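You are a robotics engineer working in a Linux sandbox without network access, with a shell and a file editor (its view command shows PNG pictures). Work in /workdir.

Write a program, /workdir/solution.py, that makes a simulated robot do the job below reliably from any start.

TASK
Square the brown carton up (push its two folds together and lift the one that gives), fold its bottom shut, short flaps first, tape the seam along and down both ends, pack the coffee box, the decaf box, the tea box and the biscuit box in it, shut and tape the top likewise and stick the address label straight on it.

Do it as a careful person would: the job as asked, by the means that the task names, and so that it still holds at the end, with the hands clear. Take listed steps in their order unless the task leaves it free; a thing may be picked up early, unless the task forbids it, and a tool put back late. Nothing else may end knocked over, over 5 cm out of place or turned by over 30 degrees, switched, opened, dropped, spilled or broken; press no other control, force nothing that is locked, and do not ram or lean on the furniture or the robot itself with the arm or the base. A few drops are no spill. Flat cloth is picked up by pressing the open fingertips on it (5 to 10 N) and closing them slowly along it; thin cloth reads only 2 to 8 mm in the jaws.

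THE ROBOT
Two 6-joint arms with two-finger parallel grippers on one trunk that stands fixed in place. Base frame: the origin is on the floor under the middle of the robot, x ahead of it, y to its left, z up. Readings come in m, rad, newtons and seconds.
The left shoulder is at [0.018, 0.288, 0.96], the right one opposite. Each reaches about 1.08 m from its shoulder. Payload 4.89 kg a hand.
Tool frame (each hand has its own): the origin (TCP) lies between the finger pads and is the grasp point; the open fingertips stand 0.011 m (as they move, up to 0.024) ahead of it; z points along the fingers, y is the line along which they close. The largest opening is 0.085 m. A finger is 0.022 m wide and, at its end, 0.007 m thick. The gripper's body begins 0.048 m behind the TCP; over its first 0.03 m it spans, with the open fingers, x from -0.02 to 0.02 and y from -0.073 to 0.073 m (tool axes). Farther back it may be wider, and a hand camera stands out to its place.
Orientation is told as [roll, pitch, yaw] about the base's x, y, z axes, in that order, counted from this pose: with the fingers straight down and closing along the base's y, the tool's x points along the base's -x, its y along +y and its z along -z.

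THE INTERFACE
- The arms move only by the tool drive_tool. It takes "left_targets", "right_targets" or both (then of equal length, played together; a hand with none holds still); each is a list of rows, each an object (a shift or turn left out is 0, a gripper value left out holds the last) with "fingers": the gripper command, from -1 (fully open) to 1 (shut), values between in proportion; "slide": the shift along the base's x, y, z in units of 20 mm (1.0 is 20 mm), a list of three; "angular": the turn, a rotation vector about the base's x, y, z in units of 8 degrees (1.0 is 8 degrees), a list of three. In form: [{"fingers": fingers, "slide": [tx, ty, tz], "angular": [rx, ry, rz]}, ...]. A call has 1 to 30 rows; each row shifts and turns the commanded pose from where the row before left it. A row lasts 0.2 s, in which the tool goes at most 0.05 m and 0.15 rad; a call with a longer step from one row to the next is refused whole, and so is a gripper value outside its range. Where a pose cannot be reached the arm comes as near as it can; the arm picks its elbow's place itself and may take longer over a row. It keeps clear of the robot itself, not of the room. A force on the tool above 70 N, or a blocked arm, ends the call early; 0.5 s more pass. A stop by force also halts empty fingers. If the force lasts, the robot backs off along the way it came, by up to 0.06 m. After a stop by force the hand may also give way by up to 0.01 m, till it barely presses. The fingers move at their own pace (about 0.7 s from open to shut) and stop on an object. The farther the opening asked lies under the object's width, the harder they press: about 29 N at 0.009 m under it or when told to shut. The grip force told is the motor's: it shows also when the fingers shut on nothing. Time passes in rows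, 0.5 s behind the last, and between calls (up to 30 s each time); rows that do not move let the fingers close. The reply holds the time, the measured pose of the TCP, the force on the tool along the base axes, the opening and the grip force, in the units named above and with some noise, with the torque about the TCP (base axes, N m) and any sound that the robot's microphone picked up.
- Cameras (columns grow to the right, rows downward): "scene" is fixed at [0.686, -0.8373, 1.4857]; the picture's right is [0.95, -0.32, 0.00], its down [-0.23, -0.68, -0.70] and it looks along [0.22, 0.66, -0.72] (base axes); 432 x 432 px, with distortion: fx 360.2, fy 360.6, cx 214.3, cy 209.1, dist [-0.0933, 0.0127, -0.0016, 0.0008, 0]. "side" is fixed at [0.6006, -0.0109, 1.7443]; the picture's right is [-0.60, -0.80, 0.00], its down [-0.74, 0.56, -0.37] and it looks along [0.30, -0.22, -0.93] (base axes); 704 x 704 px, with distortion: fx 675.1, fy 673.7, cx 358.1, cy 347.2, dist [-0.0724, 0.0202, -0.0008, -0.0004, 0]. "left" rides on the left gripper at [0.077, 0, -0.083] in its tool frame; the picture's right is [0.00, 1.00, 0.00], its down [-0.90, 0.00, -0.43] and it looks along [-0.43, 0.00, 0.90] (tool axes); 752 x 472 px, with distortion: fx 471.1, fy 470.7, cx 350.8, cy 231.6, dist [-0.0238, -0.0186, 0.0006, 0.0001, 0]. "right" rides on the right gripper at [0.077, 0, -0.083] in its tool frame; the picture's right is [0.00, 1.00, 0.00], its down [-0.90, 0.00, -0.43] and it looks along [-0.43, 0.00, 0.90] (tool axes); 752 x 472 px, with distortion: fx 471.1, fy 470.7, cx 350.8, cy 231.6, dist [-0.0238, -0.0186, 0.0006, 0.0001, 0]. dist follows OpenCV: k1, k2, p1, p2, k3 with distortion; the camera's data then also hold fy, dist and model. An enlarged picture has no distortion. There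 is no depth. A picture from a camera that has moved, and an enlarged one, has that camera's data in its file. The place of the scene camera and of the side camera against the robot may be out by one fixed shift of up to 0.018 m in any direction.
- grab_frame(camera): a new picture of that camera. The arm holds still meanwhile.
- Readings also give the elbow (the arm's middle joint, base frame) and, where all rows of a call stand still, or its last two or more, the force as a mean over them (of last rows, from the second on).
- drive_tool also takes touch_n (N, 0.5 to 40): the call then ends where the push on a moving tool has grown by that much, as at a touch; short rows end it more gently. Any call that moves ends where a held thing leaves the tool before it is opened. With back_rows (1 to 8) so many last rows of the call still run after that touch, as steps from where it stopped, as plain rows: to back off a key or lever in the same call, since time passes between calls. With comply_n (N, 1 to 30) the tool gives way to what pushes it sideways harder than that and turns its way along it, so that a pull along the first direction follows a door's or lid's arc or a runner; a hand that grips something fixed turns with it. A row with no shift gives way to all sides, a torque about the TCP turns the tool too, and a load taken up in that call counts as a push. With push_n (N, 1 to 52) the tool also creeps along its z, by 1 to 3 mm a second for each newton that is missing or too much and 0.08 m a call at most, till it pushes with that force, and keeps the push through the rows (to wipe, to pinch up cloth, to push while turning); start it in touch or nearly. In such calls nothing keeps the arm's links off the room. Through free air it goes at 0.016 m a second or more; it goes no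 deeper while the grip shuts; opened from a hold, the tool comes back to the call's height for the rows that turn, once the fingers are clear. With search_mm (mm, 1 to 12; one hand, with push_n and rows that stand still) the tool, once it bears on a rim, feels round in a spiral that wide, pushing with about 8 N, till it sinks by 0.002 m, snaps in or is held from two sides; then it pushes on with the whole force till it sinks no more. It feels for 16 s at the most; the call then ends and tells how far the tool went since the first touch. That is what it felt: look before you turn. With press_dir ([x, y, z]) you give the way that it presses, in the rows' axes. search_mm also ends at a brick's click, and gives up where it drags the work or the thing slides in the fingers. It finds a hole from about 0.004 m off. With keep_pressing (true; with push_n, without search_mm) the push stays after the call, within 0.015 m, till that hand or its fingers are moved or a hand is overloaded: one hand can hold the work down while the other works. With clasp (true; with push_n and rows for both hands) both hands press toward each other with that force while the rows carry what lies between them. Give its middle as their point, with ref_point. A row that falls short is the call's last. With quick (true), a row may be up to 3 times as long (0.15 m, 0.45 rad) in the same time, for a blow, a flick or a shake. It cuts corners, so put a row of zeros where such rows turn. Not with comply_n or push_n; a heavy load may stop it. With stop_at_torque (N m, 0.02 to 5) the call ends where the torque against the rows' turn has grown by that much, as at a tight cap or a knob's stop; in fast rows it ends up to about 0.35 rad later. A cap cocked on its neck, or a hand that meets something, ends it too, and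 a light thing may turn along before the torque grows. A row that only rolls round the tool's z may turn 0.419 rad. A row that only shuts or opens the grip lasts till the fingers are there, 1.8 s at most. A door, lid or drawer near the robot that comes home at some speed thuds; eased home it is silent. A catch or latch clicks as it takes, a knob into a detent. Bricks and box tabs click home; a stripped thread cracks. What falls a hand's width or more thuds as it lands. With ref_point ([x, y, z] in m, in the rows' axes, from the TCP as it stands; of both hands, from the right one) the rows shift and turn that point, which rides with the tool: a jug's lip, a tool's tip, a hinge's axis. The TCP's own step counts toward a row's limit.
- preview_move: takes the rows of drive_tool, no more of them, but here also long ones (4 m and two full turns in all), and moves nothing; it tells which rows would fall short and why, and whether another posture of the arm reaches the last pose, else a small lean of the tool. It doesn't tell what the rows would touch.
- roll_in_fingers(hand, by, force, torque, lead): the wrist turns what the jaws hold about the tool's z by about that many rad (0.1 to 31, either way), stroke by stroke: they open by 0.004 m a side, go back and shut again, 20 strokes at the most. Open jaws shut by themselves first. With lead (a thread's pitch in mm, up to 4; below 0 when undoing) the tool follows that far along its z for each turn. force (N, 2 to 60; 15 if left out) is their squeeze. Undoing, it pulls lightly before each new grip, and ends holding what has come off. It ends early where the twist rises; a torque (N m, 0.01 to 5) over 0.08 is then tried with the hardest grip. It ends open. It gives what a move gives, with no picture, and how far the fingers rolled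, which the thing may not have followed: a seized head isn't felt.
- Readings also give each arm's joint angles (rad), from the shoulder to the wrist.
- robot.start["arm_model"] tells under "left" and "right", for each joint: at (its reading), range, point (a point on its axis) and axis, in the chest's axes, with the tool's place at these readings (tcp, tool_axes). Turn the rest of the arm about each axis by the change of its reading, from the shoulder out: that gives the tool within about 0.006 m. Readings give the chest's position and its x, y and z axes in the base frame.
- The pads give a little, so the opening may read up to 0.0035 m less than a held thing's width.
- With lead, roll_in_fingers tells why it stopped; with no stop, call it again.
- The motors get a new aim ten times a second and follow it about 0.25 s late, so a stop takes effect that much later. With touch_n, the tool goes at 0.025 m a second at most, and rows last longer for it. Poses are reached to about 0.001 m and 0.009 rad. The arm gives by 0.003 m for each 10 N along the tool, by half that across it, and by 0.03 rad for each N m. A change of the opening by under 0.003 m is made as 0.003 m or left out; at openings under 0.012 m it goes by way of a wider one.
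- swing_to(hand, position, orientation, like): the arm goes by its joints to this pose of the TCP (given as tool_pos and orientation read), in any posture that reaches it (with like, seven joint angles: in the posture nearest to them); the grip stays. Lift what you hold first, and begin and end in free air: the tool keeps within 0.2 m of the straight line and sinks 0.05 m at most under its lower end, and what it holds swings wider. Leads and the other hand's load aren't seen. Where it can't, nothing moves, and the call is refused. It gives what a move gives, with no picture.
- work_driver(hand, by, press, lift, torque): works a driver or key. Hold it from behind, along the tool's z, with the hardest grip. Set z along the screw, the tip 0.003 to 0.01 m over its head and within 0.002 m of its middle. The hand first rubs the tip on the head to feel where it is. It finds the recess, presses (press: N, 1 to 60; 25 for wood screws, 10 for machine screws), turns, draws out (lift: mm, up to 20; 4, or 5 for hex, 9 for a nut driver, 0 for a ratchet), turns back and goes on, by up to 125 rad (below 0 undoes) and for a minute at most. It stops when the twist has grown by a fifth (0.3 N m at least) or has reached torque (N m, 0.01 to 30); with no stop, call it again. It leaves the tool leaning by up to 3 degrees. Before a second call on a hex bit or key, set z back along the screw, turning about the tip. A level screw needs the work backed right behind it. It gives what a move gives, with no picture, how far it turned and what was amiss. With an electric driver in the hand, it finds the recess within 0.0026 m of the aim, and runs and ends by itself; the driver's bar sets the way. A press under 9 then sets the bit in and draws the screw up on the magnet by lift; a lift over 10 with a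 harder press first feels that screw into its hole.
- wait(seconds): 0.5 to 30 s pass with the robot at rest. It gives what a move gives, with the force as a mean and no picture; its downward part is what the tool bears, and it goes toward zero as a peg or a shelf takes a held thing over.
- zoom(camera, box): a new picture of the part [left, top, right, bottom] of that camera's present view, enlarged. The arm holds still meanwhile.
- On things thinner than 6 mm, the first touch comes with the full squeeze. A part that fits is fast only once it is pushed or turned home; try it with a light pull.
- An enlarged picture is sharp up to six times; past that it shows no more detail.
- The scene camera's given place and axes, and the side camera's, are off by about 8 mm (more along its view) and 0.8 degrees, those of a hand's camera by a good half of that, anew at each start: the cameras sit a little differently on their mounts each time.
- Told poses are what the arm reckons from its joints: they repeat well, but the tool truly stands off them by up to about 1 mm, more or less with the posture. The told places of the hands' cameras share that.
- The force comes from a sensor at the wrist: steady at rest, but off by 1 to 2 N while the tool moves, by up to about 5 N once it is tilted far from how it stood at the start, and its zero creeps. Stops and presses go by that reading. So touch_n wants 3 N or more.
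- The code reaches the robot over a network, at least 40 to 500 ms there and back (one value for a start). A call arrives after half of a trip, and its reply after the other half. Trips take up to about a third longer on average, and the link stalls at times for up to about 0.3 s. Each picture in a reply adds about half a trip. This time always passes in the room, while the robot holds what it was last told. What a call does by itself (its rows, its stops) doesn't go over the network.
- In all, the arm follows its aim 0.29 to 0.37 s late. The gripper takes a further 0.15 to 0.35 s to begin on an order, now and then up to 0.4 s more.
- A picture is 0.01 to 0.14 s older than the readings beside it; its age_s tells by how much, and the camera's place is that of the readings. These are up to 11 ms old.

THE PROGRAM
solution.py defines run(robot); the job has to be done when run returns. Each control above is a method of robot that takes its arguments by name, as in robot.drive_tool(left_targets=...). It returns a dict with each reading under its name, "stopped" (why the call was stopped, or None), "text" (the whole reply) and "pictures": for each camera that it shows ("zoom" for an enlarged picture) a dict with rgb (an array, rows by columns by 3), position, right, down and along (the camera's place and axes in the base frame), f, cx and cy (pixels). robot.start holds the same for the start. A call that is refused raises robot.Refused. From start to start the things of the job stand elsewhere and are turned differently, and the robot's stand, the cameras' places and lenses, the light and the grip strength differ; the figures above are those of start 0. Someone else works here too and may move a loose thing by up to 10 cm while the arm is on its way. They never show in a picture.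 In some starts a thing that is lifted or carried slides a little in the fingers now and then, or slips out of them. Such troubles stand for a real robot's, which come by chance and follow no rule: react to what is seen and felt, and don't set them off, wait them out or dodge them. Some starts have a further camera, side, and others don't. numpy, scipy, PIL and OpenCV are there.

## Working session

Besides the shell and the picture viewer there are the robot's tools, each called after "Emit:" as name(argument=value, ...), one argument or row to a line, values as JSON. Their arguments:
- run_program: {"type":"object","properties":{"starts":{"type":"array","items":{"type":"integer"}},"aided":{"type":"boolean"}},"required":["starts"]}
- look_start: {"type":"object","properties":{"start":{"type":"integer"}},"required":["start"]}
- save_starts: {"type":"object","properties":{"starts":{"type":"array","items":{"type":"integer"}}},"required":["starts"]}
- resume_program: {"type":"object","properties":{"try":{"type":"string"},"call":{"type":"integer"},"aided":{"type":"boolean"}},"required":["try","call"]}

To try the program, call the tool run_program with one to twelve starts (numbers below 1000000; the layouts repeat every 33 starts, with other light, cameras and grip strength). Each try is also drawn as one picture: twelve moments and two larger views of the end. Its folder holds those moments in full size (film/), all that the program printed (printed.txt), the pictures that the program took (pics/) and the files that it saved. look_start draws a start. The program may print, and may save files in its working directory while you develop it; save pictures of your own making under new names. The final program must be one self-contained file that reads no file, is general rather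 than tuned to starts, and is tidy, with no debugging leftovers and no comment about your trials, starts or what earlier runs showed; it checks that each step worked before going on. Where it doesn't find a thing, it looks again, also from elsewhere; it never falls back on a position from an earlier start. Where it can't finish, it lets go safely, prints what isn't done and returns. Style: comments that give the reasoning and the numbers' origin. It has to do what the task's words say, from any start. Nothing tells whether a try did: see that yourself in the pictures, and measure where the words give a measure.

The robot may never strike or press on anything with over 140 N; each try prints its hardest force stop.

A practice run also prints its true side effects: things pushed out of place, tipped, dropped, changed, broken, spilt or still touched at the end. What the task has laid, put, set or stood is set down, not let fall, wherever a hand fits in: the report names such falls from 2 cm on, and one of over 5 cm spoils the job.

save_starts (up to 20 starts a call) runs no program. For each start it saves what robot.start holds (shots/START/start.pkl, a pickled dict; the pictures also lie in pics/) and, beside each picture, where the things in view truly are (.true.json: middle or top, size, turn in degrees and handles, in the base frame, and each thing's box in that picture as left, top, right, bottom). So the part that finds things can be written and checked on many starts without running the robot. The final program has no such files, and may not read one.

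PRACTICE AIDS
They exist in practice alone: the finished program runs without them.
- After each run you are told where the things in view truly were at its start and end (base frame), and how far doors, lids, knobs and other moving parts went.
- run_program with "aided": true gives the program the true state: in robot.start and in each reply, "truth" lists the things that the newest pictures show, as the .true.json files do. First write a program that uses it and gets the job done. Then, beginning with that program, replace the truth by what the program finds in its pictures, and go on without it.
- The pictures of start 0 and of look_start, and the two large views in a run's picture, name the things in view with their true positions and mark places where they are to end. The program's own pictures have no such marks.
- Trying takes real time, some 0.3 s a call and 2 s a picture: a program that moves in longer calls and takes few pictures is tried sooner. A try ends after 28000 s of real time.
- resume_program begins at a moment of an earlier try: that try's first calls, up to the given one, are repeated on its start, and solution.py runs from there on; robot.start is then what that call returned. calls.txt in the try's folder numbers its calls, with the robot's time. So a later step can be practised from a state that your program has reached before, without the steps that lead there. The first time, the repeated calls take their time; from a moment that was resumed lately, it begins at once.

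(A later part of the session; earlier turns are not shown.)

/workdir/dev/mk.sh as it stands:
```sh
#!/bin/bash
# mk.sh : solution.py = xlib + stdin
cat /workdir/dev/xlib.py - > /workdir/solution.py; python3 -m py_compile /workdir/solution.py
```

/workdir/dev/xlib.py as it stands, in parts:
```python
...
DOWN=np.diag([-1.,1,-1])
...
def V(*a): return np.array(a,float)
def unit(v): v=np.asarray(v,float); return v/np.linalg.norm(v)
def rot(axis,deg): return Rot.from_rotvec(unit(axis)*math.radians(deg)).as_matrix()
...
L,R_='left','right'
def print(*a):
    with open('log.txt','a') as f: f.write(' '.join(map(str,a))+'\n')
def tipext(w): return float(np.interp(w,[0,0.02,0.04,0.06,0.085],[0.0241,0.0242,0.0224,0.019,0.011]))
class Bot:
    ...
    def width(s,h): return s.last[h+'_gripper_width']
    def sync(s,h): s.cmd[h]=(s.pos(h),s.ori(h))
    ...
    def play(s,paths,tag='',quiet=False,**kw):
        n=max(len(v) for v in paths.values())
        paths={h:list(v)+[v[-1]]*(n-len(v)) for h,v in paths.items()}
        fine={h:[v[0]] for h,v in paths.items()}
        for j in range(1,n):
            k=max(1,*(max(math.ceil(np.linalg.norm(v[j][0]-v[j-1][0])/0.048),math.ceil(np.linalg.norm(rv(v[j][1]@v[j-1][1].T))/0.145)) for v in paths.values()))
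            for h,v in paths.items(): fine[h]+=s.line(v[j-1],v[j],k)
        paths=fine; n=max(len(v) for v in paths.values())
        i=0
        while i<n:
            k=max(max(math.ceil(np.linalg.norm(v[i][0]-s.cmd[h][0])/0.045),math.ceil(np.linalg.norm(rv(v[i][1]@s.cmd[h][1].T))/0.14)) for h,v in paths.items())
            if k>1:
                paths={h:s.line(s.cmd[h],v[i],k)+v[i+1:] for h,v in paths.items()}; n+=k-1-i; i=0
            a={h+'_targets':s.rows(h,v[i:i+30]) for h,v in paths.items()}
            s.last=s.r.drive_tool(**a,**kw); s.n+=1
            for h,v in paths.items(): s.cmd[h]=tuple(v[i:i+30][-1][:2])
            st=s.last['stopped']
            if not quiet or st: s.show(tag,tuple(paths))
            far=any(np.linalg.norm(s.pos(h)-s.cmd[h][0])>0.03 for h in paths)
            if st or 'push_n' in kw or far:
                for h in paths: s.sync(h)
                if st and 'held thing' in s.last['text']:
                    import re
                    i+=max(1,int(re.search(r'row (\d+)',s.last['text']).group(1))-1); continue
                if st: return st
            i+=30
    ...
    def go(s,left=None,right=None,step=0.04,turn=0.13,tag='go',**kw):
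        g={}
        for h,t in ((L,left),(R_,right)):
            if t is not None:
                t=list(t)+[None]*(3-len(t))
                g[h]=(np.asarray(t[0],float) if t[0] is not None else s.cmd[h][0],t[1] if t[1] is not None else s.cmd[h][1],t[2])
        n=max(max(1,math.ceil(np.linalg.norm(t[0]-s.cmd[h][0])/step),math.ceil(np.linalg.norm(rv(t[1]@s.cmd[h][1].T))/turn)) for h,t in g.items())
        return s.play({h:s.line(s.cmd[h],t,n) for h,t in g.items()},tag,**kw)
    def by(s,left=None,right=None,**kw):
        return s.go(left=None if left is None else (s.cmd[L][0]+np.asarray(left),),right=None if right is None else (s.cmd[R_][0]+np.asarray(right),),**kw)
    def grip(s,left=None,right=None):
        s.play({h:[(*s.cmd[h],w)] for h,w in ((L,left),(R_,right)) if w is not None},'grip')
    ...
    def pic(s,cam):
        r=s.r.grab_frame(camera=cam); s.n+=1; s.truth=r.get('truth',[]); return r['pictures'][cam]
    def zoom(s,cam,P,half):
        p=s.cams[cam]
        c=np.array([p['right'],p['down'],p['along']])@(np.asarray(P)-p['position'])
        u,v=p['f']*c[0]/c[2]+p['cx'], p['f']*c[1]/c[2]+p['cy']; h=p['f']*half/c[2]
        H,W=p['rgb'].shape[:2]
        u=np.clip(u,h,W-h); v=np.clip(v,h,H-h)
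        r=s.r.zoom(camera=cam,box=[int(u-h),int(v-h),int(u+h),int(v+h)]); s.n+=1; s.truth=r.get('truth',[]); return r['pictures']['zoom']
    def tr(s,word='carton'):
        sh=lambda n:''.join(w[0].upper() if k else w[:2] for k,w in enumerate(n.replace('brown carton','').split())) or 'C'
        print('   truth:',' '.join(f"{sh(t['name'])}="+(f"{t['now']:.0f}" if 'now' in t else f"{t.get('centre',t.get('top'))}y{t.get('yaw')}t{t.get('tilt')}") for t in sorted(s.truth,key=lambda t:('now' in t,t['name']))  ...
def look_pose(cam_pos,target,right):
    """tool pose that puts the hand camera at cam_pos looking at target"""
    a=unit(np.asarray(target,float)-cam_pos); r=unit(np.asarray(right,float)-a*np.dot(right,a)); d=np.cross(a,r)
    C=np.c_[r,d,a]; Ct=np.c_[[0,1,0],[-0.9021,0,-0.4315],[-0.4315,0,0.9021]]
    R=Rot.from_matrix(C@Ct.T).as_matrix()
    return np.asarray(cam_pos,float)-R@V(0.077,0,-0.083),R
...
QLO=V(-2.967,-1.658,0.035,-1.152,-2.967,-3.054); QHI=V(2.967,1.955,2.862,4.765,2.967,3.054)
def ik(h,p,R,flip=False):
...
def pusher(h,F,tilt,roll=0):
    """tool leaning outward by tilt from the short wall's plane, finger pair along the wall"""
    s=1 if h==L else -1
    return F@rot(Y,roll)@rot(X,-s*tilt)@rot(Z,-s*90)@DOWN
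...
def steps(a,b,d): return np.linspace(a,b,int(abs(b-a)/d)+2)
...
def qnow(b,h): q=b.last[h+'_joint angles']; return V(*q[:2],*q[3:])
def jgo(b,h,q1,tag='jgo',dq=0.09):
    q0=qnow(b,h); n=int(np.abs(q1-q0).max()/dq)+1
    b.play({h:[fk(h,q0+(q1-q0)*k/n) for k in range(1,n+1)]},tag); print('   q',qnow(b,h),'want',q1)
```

View /workdir/m.png

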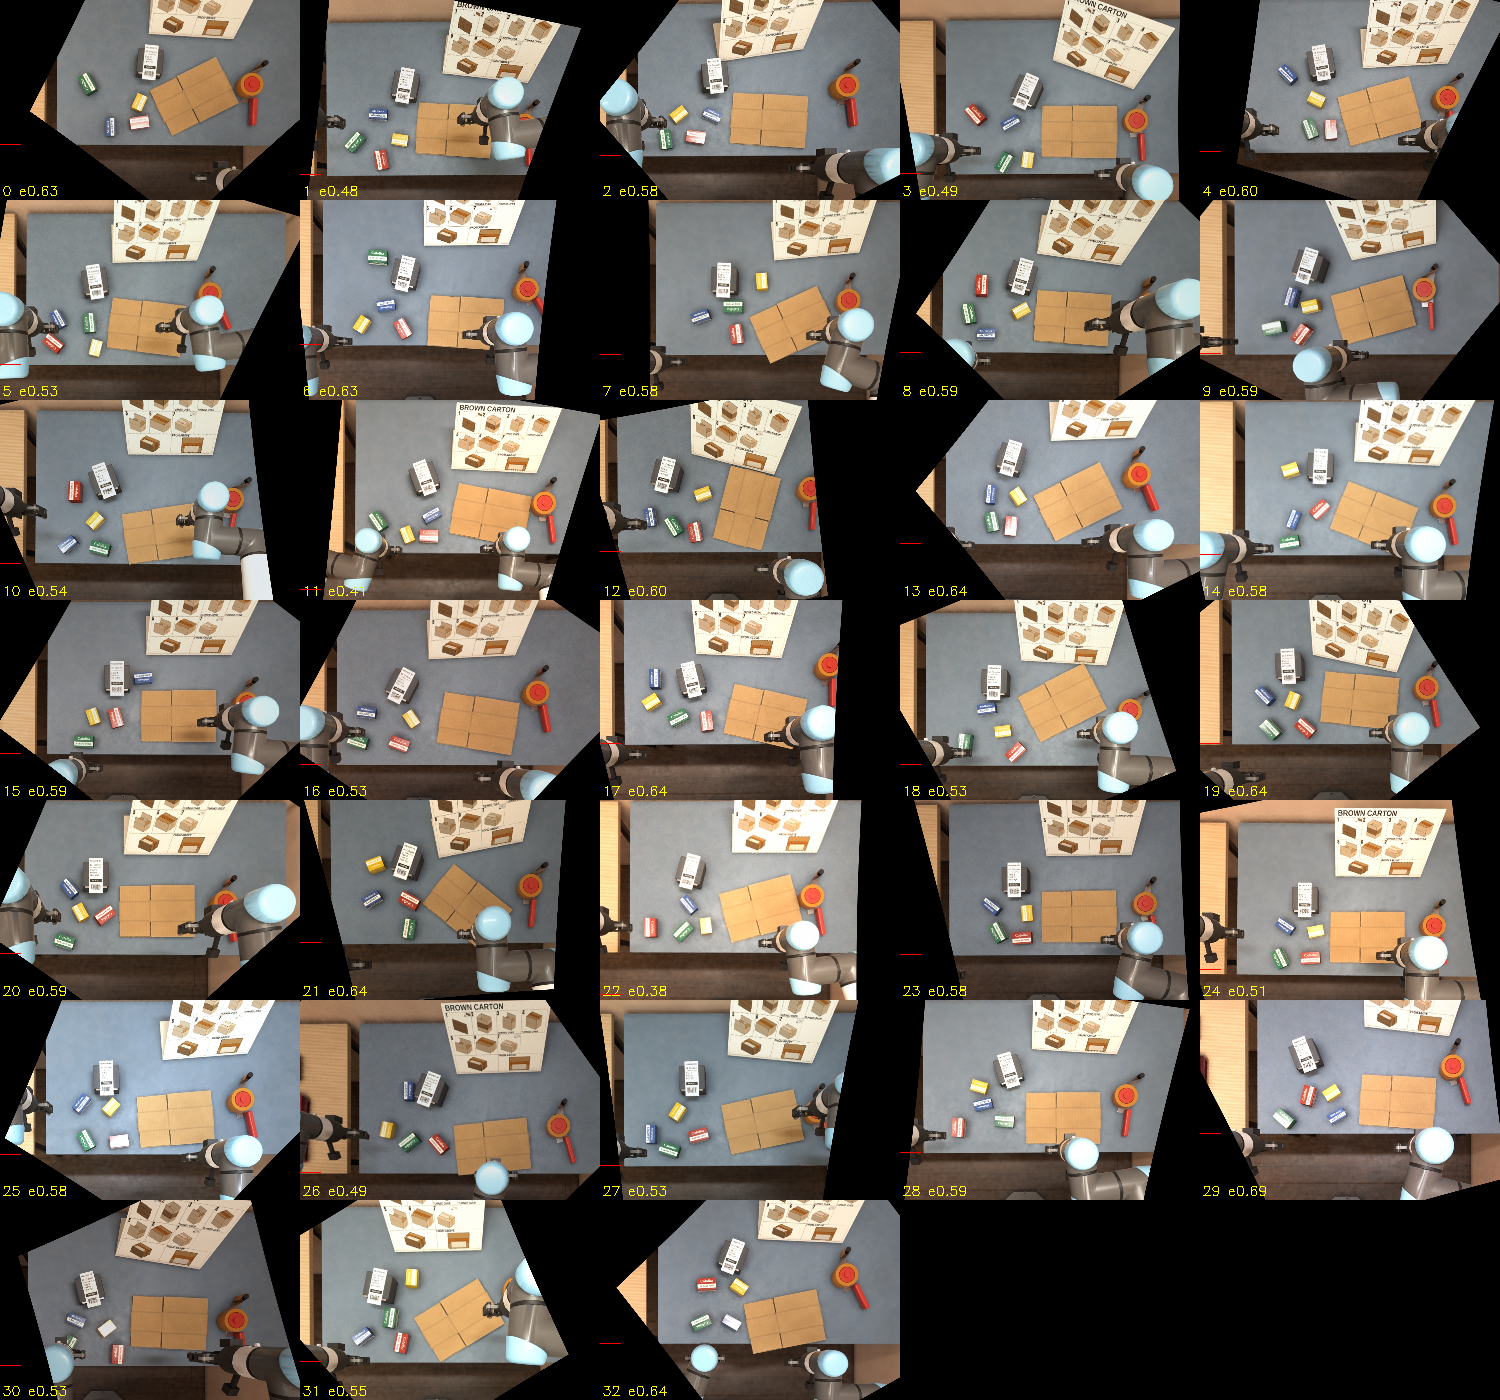

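```bash
cd /workdir
cat >> dev/xlib.py <<'E'
def caps(a,b,r):
    n=int(np.linalg.norm(b-a)/(r*0.7))+2
    return np.c_[np.linspace(a,b,n),np.full(n,r)]
def hand_balls(w=0.0):
    t=tipext(w); o=[caps(V(0,0,-0.23),V(0,0,-0.10),0.04),V(0.08,0,-0.102,0.026)[None],caps(V(0.04,0,-0.1),V(0.07,0,-0.1),0.012),caps(V(-0.042,0,-0.11),V(-0.042,0,-0.095),0.017),caps(V(0,-0.02,-0.07),V(0,0.02,-0.07),0.022)]
    for s in (1,-1):
        y=np.interp(w,[0,0.085],[0.043,0.056])
        o+=[caps(V(0,s*y,-0.08),V(0,s*y,-0.055),0.02),caps(V(0,s*(y-0.003),-0.05),V(0,s*(w/2+0.014),t-0.047),0.017),caps(V(0,s*(w/2+0.004),t-0.04),V(0,s*(w/2+0.002),t-0.009),0.009)]
    return np.vstack(o)
GUNB=np.vstack([caps(V(-0.055,0,0),V(0.06,0,0),0.017)]+[V(0.131+0.034*math.cos(a),0.024+0.034*math.sin(a),0,0.03)[None] for a in np.arange(8)*math.pi/4]+[caps(V(0.19,-0.015,z),V(0.228,-0.035,z),0.014) for z in (-0.017,0.017)]+[caps(V(0.06,-0.005,-0.022),V(0.06,0.04,-0.022),0.01)])
def place(B,p,R): return np.c_[B[:,:3]@R.T+p,B[:,3]]
def balls(h,p,R,w=0,flip=False,gunned=False):
    k=ik(h,p,R,flip); m=k['n']; s=1 if h==R_ else -1; o=V(0.06,-0.42*s,0.96); el=k['elbow']+m*0  
    el=k['elbow']-m*0.007*1; w1=k['w1']; wo=w1-m*0.127; e=unit(k['wrist']-w1)
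    out=[caps(o+m*0.138,el+m*0.138,0.056),caps(el+m*0.0,el+m*0.15,0.06),caps(el+m*0.007,wo,0.042),caps(wo-m*0.02,w1,0.042),caps(w1-e*0.015,w1+e*0.11,0.042),caps(k['wrist']-R[:,2]*0.015,k['wrist'],0.042),place(hand_balls(w),p,R)]
    if gunned: out.append(place(GUNB-V(0.04,0,0.0035,0),p,R@np.diag([-1.,1,-1])))
    return np.vstack(out)
def gap(A,B): return (np.linalg.norm(A[:,None,:3]-B[None,:,:3],axis=2)-A[:,3:]-B[None,:,3]).min()
def gun(C,al,tcp=V(0.0406,0,0.0035),d=Y):
    a=math.radians(al); gx=-Z*math.cos(a)+d*math.sin(a); gy=-Z*math.sin(a)-d*math.cos(a); gz=np.cross(gx,gy)
    Gm=np.c_[gx,gy,gz]
    return (C+Gm@(tcp-V(0.2337,-0.038,0)),np.c_[-gx,gy,-gz])
def lean(az,tilt,roll):
    """tool leaning by tilt toward azimuth az (body side); roll = yaw of the upright tool"""
    return rot(rot(Z,az)@Y,tilt)@rot(Z,roll)@DOWN
E
cat > dev/s_tape.py <<'E'
import sys; sys.path.insert(0,'/workdir/dev')
from xlib import *
import builtins; print=builtins.print
def ok(k): return k['slack']>0.012 and (k['q']>QLO+0.1).all() and (k['q']<V(2.86,1.85,2.76,4.6,2.86,2.86)).all() and k['q'][5]>-2.86
for edge in (0.48,0.58,0.685):
  for gam in (0,15,30,45):
    F=rot(Z,gam); ex,ey=F[:,0],F[:,1]
    for sy in (-0.1,-0.2):
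      S=V(edge+0.005+0.0785*abs(ex[0])+0.1135*abs(ey[0]),sy,0); res=[]
      for top in (0.9205,0.849):
        T=S+Z*top
        st=gun(T-ey*0.15-Z*0.055,50,d=ey); ks=ik(R_,*st,True)
        path=[gun(T+ey*0.1135+Z*0.012,-30,d=ey),gun(T+ey*0.1255-Z*0.055,-55,d=ey),gun(T+ey*0.18-Z*0.055,-45,d=ey)]
        RB=np.vstack([balls(R_,*g,0.022,True,True) for g in path])
        best=(-1,)
        for xy in ((0.06,-0.08),(0.06,0),(0.0,-0.08),(0.06,0.06)):
          for az in range(0,151,30):
            for tl in (0,15,30,45):
              if tl==0 and az: continue
              for roll in (gam-180,gam-90,gam):
                R=lean(az,tl,roll); p=T+ex*xy[0]+ey*xy[1]-R[:,2]*0.024; k=ik(L,p,R)
                if not ok(k): continue
                g=gap(balls(L,p,R),RB)
                if g>best[0]: best=(round(g,3),xy,az,tl,roll-gam)
        res.append((best,round(ks['slack'],2),int(math.degrees(ks['q'][4]))))
      print(edge,gam,sy,res)
E
time python3 dev/s_tape.py | sed 's/np.float64//g'
```

```text
0.48 0 -0.1 [(((0.007), (0.06, 0.06), 30, 30, -180), 0.58, -58), (((0.028), (0.06, 0.06), 30, 30, -180), 0.6, -58)]
0.48 0 -0.2 [(((0.018), (0.06, 0.06), 60, 45, -180), 0.55, -39), (((0.026), (0.06, 0.06), 30, 30, -180), 0.57, -39)]
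0.48 15 -0.1 [(((0.036), (0.06, 0.06), 60, 45, -180), 0.45, -46), (((0.036), (0.06, 0.06), 60, 45, -180), 0.46, -46)]
0.48 15 -0.2 [(((0.039), (0.06, 0), 60, 45, -180), 0.42, -33), (((0.048), (0.06, 0.06), 30, 45, -180), 0.43, -33)]
0.48 30 -0.1 [(((0.058), (0.06, 0), 60, 45, -180), 0.32, -35), (((0.069), (0.06, -0.08), 60, 45, 0), 0.33, -35)]
0.48 30 -0.2 [(((0.058), (0.06, 0), 60, 45, -180), 0.29, -25), (((0.058), (0.06, 0), 60, 45, -180), 0.3, -25)]
0.48 45 -0.1 [(((0.076), (0.06, 0), 60, 45, -180), 0.2, -24), (((0.089), (0.06, -0.08), 60, 30, 0), 0.21, -24)]
0.48 45 -0.2 [(((0.078), (0.06, -0.08), 90, 45, -180), 0.18, -16), (((0.078), (0.06, -0.08), 90, 45, -180), 0.19, -16)]
0.58 0 -0.1 [(((-0.001), (0.06, 0.06), 60, 45, -90), 0.47, -67), (((-0.001), (0.06, 0.06), 60, 45, -90), 0.48, -67)]
0.58 0 -0.2 [(((-0.001), (0.06, 0.06), 60, 45, -90), 0.46, -52), (((-0.001), (0.06, 0.06), 60, 45, -90), 0.47, -52)]
0.58 15 -0.1 [(((0.027), (0.06, 0.06), 60, 45, -180), 0.35, -52), (((0.036), (0.06, 0.06), 60, 45, -180), 0.36, -52)]
0.58 15 -0.2 [(((0.036), (0.06, 0.06), 60, 45, -180), 0.32, -41), (((0.036), (0.06, 0.06), 60, 45, -180), 0.33, -41)]
0.58 30 -0.1 [(((0.043), (0.06, 0.06), 60, 45, -180), 0.22, -39), (((0.058), (0.06, 0), 60, 45, -180), 0.23, -39)]
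0.58 30 -0.2 [(((0.043), (0.06, 0.06), 60, 45, -180), 0.2, -30), (((0.049), (0.06, 0), 60, 45, -180), 0.21, -30)]
0.58 45 -0.1 [(((0.067), (0.06, -0.08), 90, 45, -90), 0.1, -27), (((0.076), (0.06, 0), 60, 45, -180), 0.11, -27)]
0.58 45 -0.2 [(((0.06), (0.06, -0.08), 90, 45, -90), 0.08, -20), (((0.071), (0.06, -0.08), 90, 45, -90), 0.09, -20)]
0.685 0 -0.1 [(((-0.038), (0.06, 0.06), 90, 45, 0), 0.36, -72), (((-0.038), (0.06, 0.06), 90, 45, 0), 0.37, -72)]
0.685 0 -0.2 [(((-0.036), (0.06, 0.06), 90, 30, 0), 0.35, -61), (((-0.036), (0.06, 0.06), 90, 30, 0), 0.36, -61)]
0.685 15 -0.1 [(((-0.016), (0.06, 0.06), 90, 45, -180), 0.24, -56), (((-0.016), (0.06, 0.06), 90, 45, -180), 0.25, -56)]
0.685 15 -0.2 [(((-0.012), (0.06, 0.06), 90, 30, -180), 0.22, -47), (((-0.012), (0.06, 0.06), 90, 30, -180), 0.23, -47)]
0.685 30 -0.1 [(((0.018), (0.06, 0.06), 90, 45, -180), 0.11, -42), (((0.018), (0.06, 0.06), 90, 45, -180), 0.12, -42)]
0.685 30 -0.2 [(((0.018), (0.06, 0.06), 90, 45, -180), 0.1, -34), (((0.018), (0.06, 0.06), 90, 45, -180), 0.1, -34)]
0.685 45 -0.1 [(((0.039), (0.06, 0), 90, 45, -180), -0.0, -29), (((0.048), (0.06, 0.06), 60, 45, -180), 0.0, -29)]
0.685 45 -0.2 [(((0.039), (0.06, 0), 90, 45, -180), -0.02, -23), (((0.039), (0.06, 0), 90, 45, -180), -0.01, -23)]
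real	0m21.125s
user	0m17.341s
sys	0m3.714s
```

```bash
cd /workdir; cat > dev/s_tape.py <<'E'
import sys; sys.path.insert(0,'/workdir/dev')
from xlib import *
import builtins; print=builtins.print
from scipy.optimize import minimize
def pen(k): return max(0,0.012-k['slack'])*5+np.maximum(0,np.abs(k['q'][[4,5]])-2.85).sum()*0.1+max(0,0.3-k['q'][4])*0.1
rng=np.random.default_rng(0)
for edge in (0.55,0.635,0.685):
  for gam in (0,15,25,35):
    F=rot(Z,gam); ex,ey=F[:,0],F[:,1]; res=[]
    for sy in (0.05,-0.05,-0.15):
      S=V(edge+0.0+0.0785*abs(ex[0])+0.1135*abs(ey[0]),sy,0)
      T=S+Z*0.9205
      path=[gun(T+ey*y+Z*0.012,0,d=ey) for y in (0,0.04,0.08)]+[gun(T+ey*0.1135+Z*0.012,-15,d=ey),gun(T+ey*0.1255-Z*0.045,-45,d=ey),gun(T+ey*0.1255,-40,d=ey)]
      RB=np.vstack([balls(R_,*g,0.022,True,True) for g in path]); RB=RB[RB[:,1]>sy-0.15]
      def f(v):
        y=np.clip(v[0]/1000,-0.1,0.1); R=lean(v[1],np.clip(v[2],0,60),v[3]); p=T+ex*0.068+ey*y-R[:,2]*0.024
        return -gap(balls(L,p,R),RB)+pen(ik(L,p,R))
      best=min((minimize(f,[60,az,40,ro],method='Nelder-Mead',options=dict(maxfev=90,initial_simplex=np.array([60,az,40,ro])+np.vstack([np.zeros(4),np.eye(4)*20]))) for az,ro in ((70,-90),(70,-150),(90,0))),key=lambda r:r.fun)
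      res.append('%3d %s'%(-best.fun*1000,np.round(best.x).astype(int)))
    print(edge,gam,' | '.join(res))
E
time python3 dev/s_tape.py | sed 's/np.float64//g'
```

```text
0.55 0   8 [ 100   50   31 -139] |   9 [82 53 31 56] |  34 [  90   57   73 -157]
0.55 15  34 [  91   71   54 -143] |  37 [  50   57   60 -149] |  38 [52 49 83 10]
0.55 25  38 [92 55 69  6] |  38 [  52   54   61 -144] |  39 [  52   47   84 -139]
0.55 35  38 [  53   55   57 -141] |  39 [  54   46   71 -136] |  39 [  55   44   77 -136]
0.635 0  -5 [ 64  61  36 -84] |   4 [105  65  53 -96] |  28 [  97   60  105 -156]
0.635 15  28 [ 115   75   72 -138] |  36 [  49   68   82 -147] |  37 [  88   59   60 -152]
0.635 25  37 [  50   68   73 -141] |  38 [  51   60   62 -148] |  38 [  51   62   61 -146]
0.635 35  38 [  52   64   59 -133] |  39 [  52   59   72 -130] |  39 [  54   61   66 -156]
0.685 0  -4 [  69   60   36 -141] |  -1 [78 68 99 41] |  -5 [ 98  68  61 -86]
0.685 15  26 [100  76  89 -40] |  36 [  49   70   67 -149] |  36 [  87   70   62 -157]
0.685 25  37 [  50   73   60 -142] |  37 [  50   68   66 -148] |  37 [  88   69   80 -152]
0.685 35  38 [  51   67   61 -137] |  38 [  53   67   92 -149] |  38 [  52   73   64 -149]
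real	0m46.495s
user	0m35.642s
sys	0m10.621s
```

```bash
cd /workdir
python3 - <<'E'
s=open('/workdir/dev/xlib.py').read()
s=s.replace("""                for h in paths: s.sync(h)
                if st and""","""                for h in ((L,R_) if st else paths): s.sync(h)
                if st and""")
open('/workdir/dev/xlib.py','w').write(s)
E
dev/mk.sh <<'E'
def run(robot):
    b=Bot(robot); b.cams={c:robot.grab_frame(camera=c)['pictures'][c] for c in ('side','scene')}
    F=rot(Z,10); ex,ey=F[:,0],F[:,1]; S=V(0.658,-0.107,0.866); T=S+Z*0.0545
    def look(): b.zoom('side',S+V(0,0,0.06),0.19); b.tr()
    RH=pusher(L,F,20); w=0.06
    hold=lambda z: (T+ey*0.085+Z*z-RH@V(-0.011,0,tipext(w)),RH,w)
    g=lambda C,a: gun(C,a,d=ey)
    C=S-ey*0.1255+Z*0.003
    b.go(right=g(C-ey*0.02,35),step=0.02)
    b.go(right=g(C+ey*0.015,35),touch_n=4,step=0.004)
    dy=(b.cmd[R_][0]-g(C,35)[0])@ey; print('dy',dy)
    b.go(left=hold(-0.007),step=0.003)
    C=C+ey*(dy+0.007); E=T-ey*0.1135
    arc=lambda a,r: E+r*(-ey*math.cos(math.radians(a))+Z*math.sin(math.radians(a)))
    b.play({R_:[g(C+Z*z,35) for z in [0,0]+list(steps(0,0.0515,0.006))]},'wall')
    b.play({R_:[g(arc(a,np.interp(a,[0,90],[0.005-dy,0.007])),np.interp(a,[0,90],[35,10])) for a in steps(0,90,12)]},'edge')
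    b.go(right=g(T-ey*0.03+Z*0.007,10),step=0.008)
    RS=lean(57,58,-149); side=lambda z: (T+ex*0.068+ey*0.06+Z*z-RS[:,2]*0.02,RS,0)
    b.go(left=hold(0.03),step=0.01); b.go(left=side(0.04)); b.go(left=side(0.0),right=g(T-ey*0.03+Z*0.007,10),step=0.01); b.go(left=side(-0.008),step=0.004); look()
    E2=T+ey*0.1135
    b.go(right=g(T+ey*0.05+Z*0.007,0),step=0.008)
    b.go(right=g(E2+Z*0.007,-15),step=0.008); look()
    arc=lambda a,r: E2+r*(ey*math.sin(math.radians(a))+Z*math.cos(math.radians(a)))
    b.play({R_:[g(arc(a,np.interp(a,[0,90],[0.007,0.005-dy*-1])),np.interp(a,[0,90],[-15,-45])) for a in steps(0,90,12)]},'edge2')
    for z in (0.02,0.045): b.go(right=g(E2+ey*(0.005+dy)-Z*z,-47),step=0.005)
    look()
    b.go(right=g(E2+ey*0.02-Z*0.045,-45),step=0.005)
    b.go(right=g(E2+ey*0.06-Z*0.045,-25),step=0.005)
    b.go(right=g(E2+ey*0.075+Z*0.04,-10),step=0.01)
    b.go(right=g(T-ey*0.25+Z*0.07,30)); look()
    b.go(left=side(0.06),step=0.02)
    p,R=look_pose(S+ey*0.28+Z*0.22-ex*0.05,S+ey*0.11,ex); print(ik(L,p,R)['q']); b.go(left=(p,R,0.085)); b.pic('left')
    p,R=gun(S-ey*0.26+Z*0.10,40,d=ey); b.go(right=(p,R))
    q=V(-0.6216,0.162,1.379,1.539,-0.4,-0.463); jgo(b,R_,q); q[4]=0.3; jgo(b,R_,q); q[4]=1.57; jgo(b,R_,q)
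    G=rot(Z,-10); RG=G@DOWN; PG=V(0.7065,-0.5466,0.7725)+G[:,0]*0.04
    b.go(right=(PG+Z*0.03,RG)); b.go(right=(PG-Z*0.01,RG),touch_n=3,step=0.004); b.grip(right=0.06); b.by(right=Z*0.2); b.pic('side'); b.tr('gun')
E
```

```text
(no output)
```

Emit:
resume_program(
  try="027_start10",
  call=129,
  aided=true,
)

```text
start 10: the program ran to its end; ended at 251 s after 38 calls; force stops 0; side effects: none; picture: runs/030_start10/film.png
truly, at the start (base frame, m): brown carton middle [0.668, -0.135, 0.742], turned -81.0 degrees; coffee box middle [0.874, 0.213, 0.761], turned 178.0 degrees; brown carton inside top [0.623, -0.142, 0.818], turned -81.0 degrees; decaf box middle [0.603, 0.089, 0.761], turned -105.0 degrees; tea box middle [0.734, 0.113, 0.76], turned -42.0 degrees; biscuit box middle [0.618, 0.244, 0.759], turned -51.0 degrees; address label middle [0.91, 0.062, 0.815], turned -69.0 degrees; brown carton back wall middle [0.691, -0.284, 0.751], turned to 178.0 degrees (shut 90.0, open 0.0); brown carton right wall middle [0.696, -0.318, 0.744], turned to 2.0 degrees (shut 90.0, open 0.0); brown carton back bottom flap middle [0.603, -0.297, 0.751], turned to 0.0 degrees (shut 90.0, open 0.0); brown carton right bottom flap middle [0.612, -0.331, 0.744], turned to -0.0 degrees (shut 90.0, open 0.0); brown carton back top flap middle [0.778, -0.27, 0.751], turned to 0.0 degrees (shut 90.0, open 0.0); brown carton front bottom flap middle [0.58, -0.149, 0.742], turned to 0.0 degrees (shut 90.0, open 0.0); brown carton left wall middle [0.662, -0.101, 0.748], turned to 2.0 degrees (shut 90.0, open 0.0); brown carton front top flap middle [0.755, -0.122, 0.742], turned to 0.0 degrees (shut 90.0, open 0.0); brown carton left bottom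 flap middle [0.578, -0.114, 0.748], turned to 0.0 degrees (shut 90.0, open 0.0)
truly, at the end (base frame, m): brown carton middle [0.666, 0.222, 0.866], turned -133.0 degrees; coffee box middle [0.898, 0.219, 0.761], turned -173.0 degrees; brown carton inside top [0.722, 0.17, 0.911], turned -133.0 degrees; decaf box middle [0.546, 0.261, 0.761], turned -75.0 degrees; tea box middle [0.818, 0.111, 0.76], turned -132.0 degrees; address label middle [0.91, 0.062, 0.815], turned -69.0 degrees; brown carton right bottom flap middle [0.671, 0.112, 0.913], turned to 89.7 degrees (shut 90.0, open 0.0); brown carton right wall middle [0.644, 0.085, 0.866], turned to 87.4 degrees (shut 90.0, open 0.0); brown carton front bottom flap middle [0.694, 0.196, 0.917], turned to 89.7 degrees (shut 90.0, open 0.0); brown carton back bottom flap middle [0.746, 0.139, 0.917], turned to 90.0 degrees (shut 90.0, open 0.0); red tape gun middle [0.816, -0.549, 0.769], turned -10.0 degrees; brown carton back wall middle [0.774, 0.113, 0.866], turned to 92.6 degrees (shut 90.0, open 0.0); brown carton right top flap middle [0.644, 0.085, 0.782], turned to 0.1 degrees (shut 90.0, open 0.0); brown carton left bottom flap middle [0.769, 0.223, 0.913], turned to 89.7 degrees (shut 90.0, open 0.0); brown carton front top flap middle [0.666, 0.222, 0.778], turned to 0.3 degrees (shut 90.0, open 0.0); brown carton back top flap middle [0.774, 0.114, 0.778], turned to 1.2 degrees (shut 90.0, open 0.0)
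truly, parts that move: brown carton back wall turns from 90 (shut) to 0 (open) degrees: 178 at the start, 91.3 to 178 on the way, 92.6 at the end; brown carton right wall turns from 90 (shut) to 0 (open) degrees: 2 at the start, 2 to 88.7 on the way, 87.4 at the end; brown carton back bottom flap turns from 90 (shut) to 0 (open) degrees: 0 at the start, 0 to 90.3 on the way, 90 at the end; brown carton right bottom flap turns from 90 (shut) to 0 (open) degrees: -0 at the start, -0 to 90 on the way, 89.7 at the end; brown carton back top flap turns from 90 (shut) to 0 (open) degrees: 0 at the start, -2 to 7.2 on the way, 1.2 at the end; brown carton front bottom flap turns from 90 (shut) to 0 (open) degrees: 0 at the start, 0 to 90.3 on the way, 89.7 at the end; brown carton left wall turns from 90 (shut) to 0 (open) degrees: 2 at the start, 2 to 88.7 on the way, 87.4 at the end; brown carton front top flap turns from 90 (shut) to 0 (open) degrees: 0 at the start, -5.8 to 0.3 on the way, 0.3 at the end
```

```bash
cd /workdir; W=160 dev/l 70 | sed 's/in=[^ ]* [^ ]* [^ ]* //' | cut -c1-150; python3 dev/mont.py last 3 330 167-230 | tail -1
```

```text
/workdir/runs/030_start10/
[1] go t=178.1 | R p=[ 0.7053 -0.3897  1.0057] e=[1 1 0] F=[-1.4 -0.9 -4.7] w=0.022
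[2] go t=180.4 | R p=[ 0.7019 -0.3684  1.0056] e=[  4 -12   0] F=[-0.9 -1.3 -5. ] w=0.022
     >> ['stopped in row 8 (right hand): the force on the tool changed by as much as was asked; the commanded pose now l']
dy 0.0023334859053992857
[3] go t=182.7 | L p=[ 0.6416 -0.007   0.9371] e=[ 1  0 10] F=[-3.1 -1.5 26.5] w=0.0628
[4] wall t=185.7 | R p=[ 0.6986 -0.3631  1.0574] e=[-1 -1  1] F=[-0.6 -6.3 -5.8] w=0.022
     >> ['heard: rip, rip']
[5] edge t=188.2 | R p=[ 0.6855 -0.2893  1.1117] e=[-1  0  1] F=[-0.4 -2.3 -3.1] w=0.022
[6] go t=191.1 | R p=[ 0.6729 -0.2102  1.1208] e=[ 1 -3 10] F=[ -0.1 -11.2  17.1] w=0.0316
     >> ['heard: rip']
[7] go t=192.4 | L p=[ 0.6398 -0.007   0.958 ] e=[-1  0 -7] F=[-0.5 -0.4  0.1] w=0.0504
     >> ['heard: snap', 'stopped in row 4 (left hand): the held thing left the tool; the commanded pose is now the measured one']
[8] go t=193.3 | L p=[ 0.6403 -0.0068  0.9644] e=[0 0 0] F=[ 0.8 -0.7  0.1] w=0.0608
[9] go t=196.3 | L p=[ 0.7244 -0.0222  0.9707] e=[1 0 0] F=[ 0.1  0.7 -0.1] w=0.0
[10] go t=198.9 | L p=[ 0.7243 -0.0226  0.9314] e=[ 1 -1  0] F=[1.5 0.3 0.8] w=0.0 | R p=[ 0.6709 -0.2069  1.111 ] e=[-1  0  0] F=[-0.8 -0.5 -5. ] w=0
[11] go t=200.2 | L p=[ 0.7242 -0.0233  0.9306] e=[ 0 -1  8] F=[ 2.2 -3.2 19.4] w=0.0
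   truth: C=[0.558, 0.058, 0.866]y-75.0t90 baBF=90 baTF=1 baW=93 frBF=90 leBF=90 riBF=90 riTF=0 riW=87
[13] go t=204.0 | R p=[ 0.6513 -0.0958  1.12  ] e=[-1  0 -1] F=[-0.3 -0.6 -5. ] w=0.022
[14] go t=207.7 | R p=[0.632  0.0153 1.1232] e=[-1 -2 -1] F=[-0.6 -6.6 -2.5] w=0.0232
     >> ['heard: rip']
   truth: C=[0.574, 0.104, 0.866]y-89.0t90 baBF=90 baTF=-1 baW=93 frBF=90 frTF=-1 leBF=90 riBF=90 riTF=0 riW=87
[16] edge2 t=210.4 | R p=[0.613  0.1189 1.0867] e=[-2  0  3] F=[-0.7 -2.4  4.2] w=0.0228
[17] go t=212.1 | R p=[0.6128 0.1226 1.0606] e=[-1 -2  1] F=[ 0.1 -7.9  0.1] w=0.0244
[18] go t=214.0 | R p=[0.6125 0.1247 1.0396] e=[-1  0  5] F=[-1.4 -2.5  8. ] w=0.026
     >> ['heard: rip']
   truth: C=[0.575, 0.106, 0.866]y-89.0t90 baBF=90 baTF=-1 baW=93 frBF=90 leBF=90 leW=87 riBF=90 riTF=0 riW=87
[20] go t=215.3 | R p=[0.6127 0.1272 1.0396] e=[ 0 -5  1] F=[ 0.3 -9.3  1.3] w=0.0268
[21] go t=217.6 | R p=[0.6164 0.104  1.0672] e=[ 0 -6  1] F=[  1.8 -10.7   2. ] w=0.0304
[22] go t=220.3 | R p=[0.6216 0.0704 1.1559] e=[-1 -4 -1] F=[-0.3 -0.3 -5.2] w=0.022
     >> ['heard: snap']
[23] go t=224.0 | R p=[ 0.719  -0.4846  1.1379] e=[-1 -3 -1] F=[-0.7 -0.5 -5. ] w=0.022
   truth: C=[0.666, 0.222, 0.866]y-133.0t90 baBF=90 baTF=1 baW=93 frBF=90 leBF=90 riBF=90 riTF=0 riW=87
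[25] go t=225.7 | L p=[ 0.7241 -0.0218  0.991 ] e=[0 0 0] F=[ 0.5 -0.5 -0.5] w=0.0
[ 0.3244  0.2316  1.7087  2.1804  1.4701 -0.9657]
[26] go t=228.8 | L p=[0.5955 0.0729 1.0222] e=[1 0 0] F=[-0.5 -0.4  0.3] w=0.0852
[28] go t=230.0 | R p=[ 0.7255 -0.5173  1.0885] e=[-1 -3 -1] F=[-0.8 -0.3 -4.3] w=0.022
[29] jgo t=235.9 | R p=[ 0.7228 -0.4595  1.4837] e=[-1 -3 -2] F=[-2.8 -1.  -6.8] w=0.022
   q [-0.627  0.162  1.386  1.557 -0.403 -0.464] want [-0.6216  0.162   1.379   1.539  -0.4    -0.463 ]
[30] jgo t=237.8 | R p=[ 0.7335 -0.4447  1.3907] e=[ 5  5 71] F=[-1.6 -0.2 -6. ] w=0.022
   q [-0.628  0.166  1.435  1.815 -0.007 -0.26 ] want [-0.6216  0.162   1.379   1.539   0.3    -0.463 ]
[31] jgo t=242.2 | R p=[ 0.5927 -0.6374  1.1492] e=[-1  0  0] F=[ 1.7  0.5 -4.6] w=0.022
   q [-0.62   0.164  1.375  1.534  1.58  -0.461] want [-0.6216  0.162   1.379   1.539   1.57   -0.463 ]
[32] go t=245.1 | R p=[ 0.746  -0.5537  0.8017] e=[ 0  0 -1] F=[ 1.5 -0.8 -4.4] w=0.022
[33] go t=247.7 | R p=[ 0.746  -0.554   0.7727] e=[ 0  0 10] F=[ 1.9  0.9 -1.8] w=0.022
     >> ['stopped in row 10 (right hand): the force on the tool changed by as much as was asked; the commanded pose now ']
[34] grip t=249.2 | R p=[ 0.7459 -0.554   0.7728] e=[0 0 0] F=[ 1.1 -0.5  0.4] w=0.0604
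[35] go t=251.1 | R p=[ 0.7457 -0.554   0.9728] e=[0 0 0] F=[ 0.6 -0.4 -1.1] w=0.0604
   truth: reTG=[0.816, -0.549, 0.769]y-10.0t0
/workdir/runs/030_start10 7
```

View /workdir/m.png

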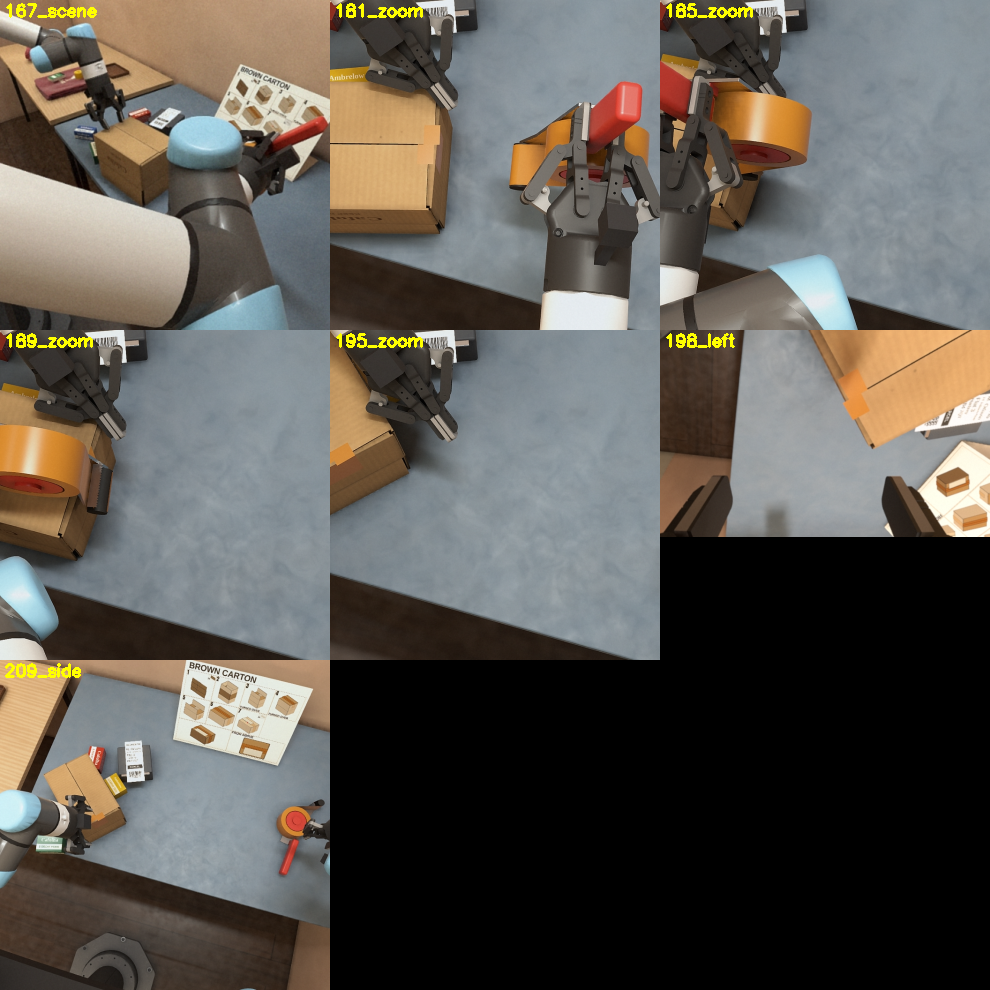

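```bash
cd /workdir
dev/mk.sh <<'E'
def run(robot):
    b=Bot(robot); b.cams={c:robot.grab_frame(camera=c)['pictures'][c] for c in ('side','scene')}
    F=rot(Z,10); ex,ey=F[:,0],F[:,1]; S=V(0.658,-0.107,0.866); T=S+Z*0.0545
    def look(): b.zoom('side',S+V(0,0,0.06),0.19); b.tr()
    RH=pusher(L,F,25); w=0.06
    hold=lambda z: (T+ey*0.085+Z*z-RH@V(-0.011,0,tipext(w)),RH,w)
    g=lambda y,z,a: gun(T+ey*y+Z*z,a,d=ey)
    b.go(right=g(-0.145,-0.05,15),step=0.02)
    b.go(right=g(-0.11,-0.05,15),touch_n=4,step=0.004)
    dy=(b.cmd[R_][0]-g(-0.1255,-0.05,15)[0])@ey; print('dy',dy)
    b.go(left=hold(-0.006),step=0.003)
    y0=-0.1255+dy+0.007
    b.play({R_:[g(y0,z,15) for z in [-0.05,-0.05]+list(steps(-0.05,-0.008,0.006))]},'wall')
    b.play({R_:[g(y0,-0.008,15),g(y0-0.001,0.0,5),g(-0.118,0.006,-5),g(-0.113,0.0105,-15),g(-0.106,0.011,-25)]},'edge')
    b.play({R_:[g(-0.1,0.009,-28),g(-0.094,0.008,-28)]},'edge')
    print('gap',gap(balls(L,*hold(0)),balls(R_,*g(-0.06,0.008,-28),0.022,True,True)))
    b.go(right=g(-0.06,0.008,-28),step=0.008)
    if b.width(R_)>0.024: return
    RS=lean(57,58,-149); side=lambda z: (T+ex*0.068+ey*0.06+Z*z-RS[:,2]*0.02,RS,0)
    b.go(left=hold(0.03),step=0.01); b.go(left=side(0.04)); b.go(left=side(0.0),right=g(-0.06,0.008,-28),step=0.01); b.go(left=side(-0.008),step=0.004); look()
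    b.go(right=g(-0.03,0.008,-28),step=0.008); b.go(right=g(-0.03,0.018,-28)); b.go(right=g(0.0,0.018,-28)); b.go(right=g(0.0,0.008,-28),step=0.004)
    b.go(right=g(0.05,0.008,-28),step=0.008)
    b.go(right=g(0.105,0.008,-28),step=0.008); look()
    y1=0.1255+dy*0-0.006
    b.play({R_:[g(0.112,0.007,-32),g(0.117,0.002,-38),g(y1+0.002,-0.004,-44),g(y1+0.001,-0.010,-48)]},'edge2')
    for z in (0.025,0.045): b.go(right=g(y1,-z,-50),step=0.005)
    look()
    b.go(right=g(0.135,-0.045,-48),step=0.005)
    b.go(right=g(0.17,-0.045,-25),step=0.005)
    b.go(right=g(0.19,0.04,-10),step=0.01)
    b.go(right=g(-0.25,0.07,30)); look()
    b.go(left=side(0.06),step=0.02)
    p,R=look_pose(S+ey*0.28+Z*0.22-ex*0.05,S+ey*0.11,ex); b.go(left=(p,R,0.085)); b.pic('left')
    p,R=gun(S-ey*0.26+Z*0.10,40,d=ey); b.go(right=(p,R)); b.sync(R_)
    q=V(-0.6216,0.162,1.379,1.539,-0.4,-0.463); jgo(b,R_,q); b.sync(R_); q=qnow(b,R_); q[4]=1.57; jgo(b,R_,q)
    G=rot(Z,-10); RG=G@DOWN; PG=V(0.7065,-0.5466,0.7725)+G[:,0]*0.04
    b.go(right=(PG+Z*0.03,RG)); b.go(right=(PG-Z*0.01,RG),touch_n=3,step=0.004); b.grip(right=0.06); b.by(right=Z*0.2); b.pic('side'); b.tr('gun')
E
```

```text
(no output)
```

Emit:
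resume_program(
  try="027_start10",
  call=129,
  aided=true,
)

```text
start 10: the program ran to its end; ended at 255 s after 42 calls; force stops 0; side effects: none; picture: runs/031_start10/film.png
truly, at the start (base frame, m): brown carton middle [0.668, -0.135, 0.742], turned -81.0 degrees; coffee box middle [0.874, 0.213, 0.761], turned 178.0 degrees; brown carton inside top [0.623, -0.142, 0.818], turned -81.0 degrees; decaf box middle [0.603, 0.089, 0.761], turned -105.0 degrees; tea box middle [0.734, 0.113, 0.76], turned -42.0 degrees; biscuit box middle [0.618, 0.244, 0.759], turned -51.0 degrees; address label middle [0.91, 0.062, 0.815], turned -69.0 degrees; brown carton back wall middle [0.691, -0.284, 0.751], turned to 178.0 degrees (shut 90.0, open 0.0); brown carton right wall middle [0.696, -0.318, 0.744], turned to 2.0 degrees (shut 90.0, open 0.0); brown carton back bottom flap middle [0.603, -0.297, 0.751], turned to 0.0 degrees (shut 90.0, open 0.0); brown carton right bottom flap middle [0.612, -0.331, 0.744], turned to -0.0 degrees (shut 90.0, open 0.0); brown carton back top flap middle [0.778, -0.27, 0.751], turned to 0.0 degrees (shut 90.0, open 0.0); brown carton front bottom flap middle [0.58, -0.149, 0.742], turned to 0.0 degrees (shut 90.0, open 0.0); brown carton left wall middle [0.662, -0.101, 0.748], turned to 2.0 degrees (shut 90.0, open 0.0); brown carton front top flap middle [0.755, -0.122, 0.742], turned to 0.0 degrees (shut 90.0, open 0.0); brown carton left bottom flap middle [0.578, -0.114, 0.748], turned to 0.0 degrees (shut 90.0, open 0.0)
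truly, at the end (base frame, m): brown carton middle [0.579, -0.12, 0.866], turned -80.0 degrees; coffee box middle [0.874, 0.213, 0.761], turned 178.0 degrees; brown carton inside top [0.655, -0.107, 0.911], turned -80.0 degrees; decaf box middle [0.603, 0.089, 0.761], turned -105.0 degrees; tea box middle [0.734, 0.113, 0.76], turned -42.0 degrees; biscuit box middle [0.618, 0.244, 0.759], turned -51.0 degrees; address label middle [0.91, 0.062, 0.815], turned -69.0 degrees; brown carton left bottom flap middle [0.641, -0.037, 0.913], turned to 90.0 degrees (shut 90.0, open 0.0); brown carton left wall middle [0.636, 0.001, 0.866], turned to 88.3 degrees (shut 90.0, open 0.0); brown carton front bottom flap middle [0.617, -0.114, 0.917], turned to 90.3 degrees (shut 90.0, open 0.0); red tape gun middle [0.801, -0.547, 0.769], turned -10.0 degrees; brown carton back bottom flap middle [0.693, -0.104, 0.917], turned to 90.3 degrees (shut 90.0, open 0.0); brown carton left top flap middle [0.636, 0.001, 0.782], turned to 0.0 degrees (shut 90.0, open 0.0); brown carton back wall middle [0.731, -0.098, 0.866], turned to 91.7 degrees (shut 90.0, open 0.0); brown carton right bottom flap middle [0.669, -0.181, 0.913], turned to 90.0 degrees (shut 90.0, open 0.0); brown carton front top flap middle [0.579, -0.12, 0.778], turned to 0.1 degrees (shut 90.0, open 0.0)
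truly, parts that move: brown carton back wall turns from 90 (shut) to 0 (open) degrees: 178 at the start, 91.3 to 178 on the way, 91.7 at the end; brown carton right wall turns from 90 (shut) to 0 (open) degrees: 2 at the start, 2 to 88.7 on the way, 88.5 at the end; brown carton back bottom flap turns from 90 (shut) to 0 (open) degrees: 0 at the start, 0 to 90.3 on the way, 90.3 at the end; brown carton right bottom flap turns from 90 (shut) to 0 (open) degrees: -0 at the start, -0 to 90 on the way, 90 at the end; brown carton back top flap turns from 90 (shut) to 0 (open) degrees: 0 at the start, 0 to 4.4 on the way, 1.8 at the end; brown carton front bottom flap turns from 90 (shut) to 0 (open) degrees: 0 at the start, 0 to 90.3 on the way, 90.3 at the end; brown carton left wall turns from 90 (shut) to 0 (open) degrees: 2 at the start, 2 to 88.7 on the way, 88.3 at the end; brown carton front top flap turns from 90 (shut) to 0 (open) degrees: 0 at the start, -5.6 to 0.1 on the way, 0.1 at the end
```

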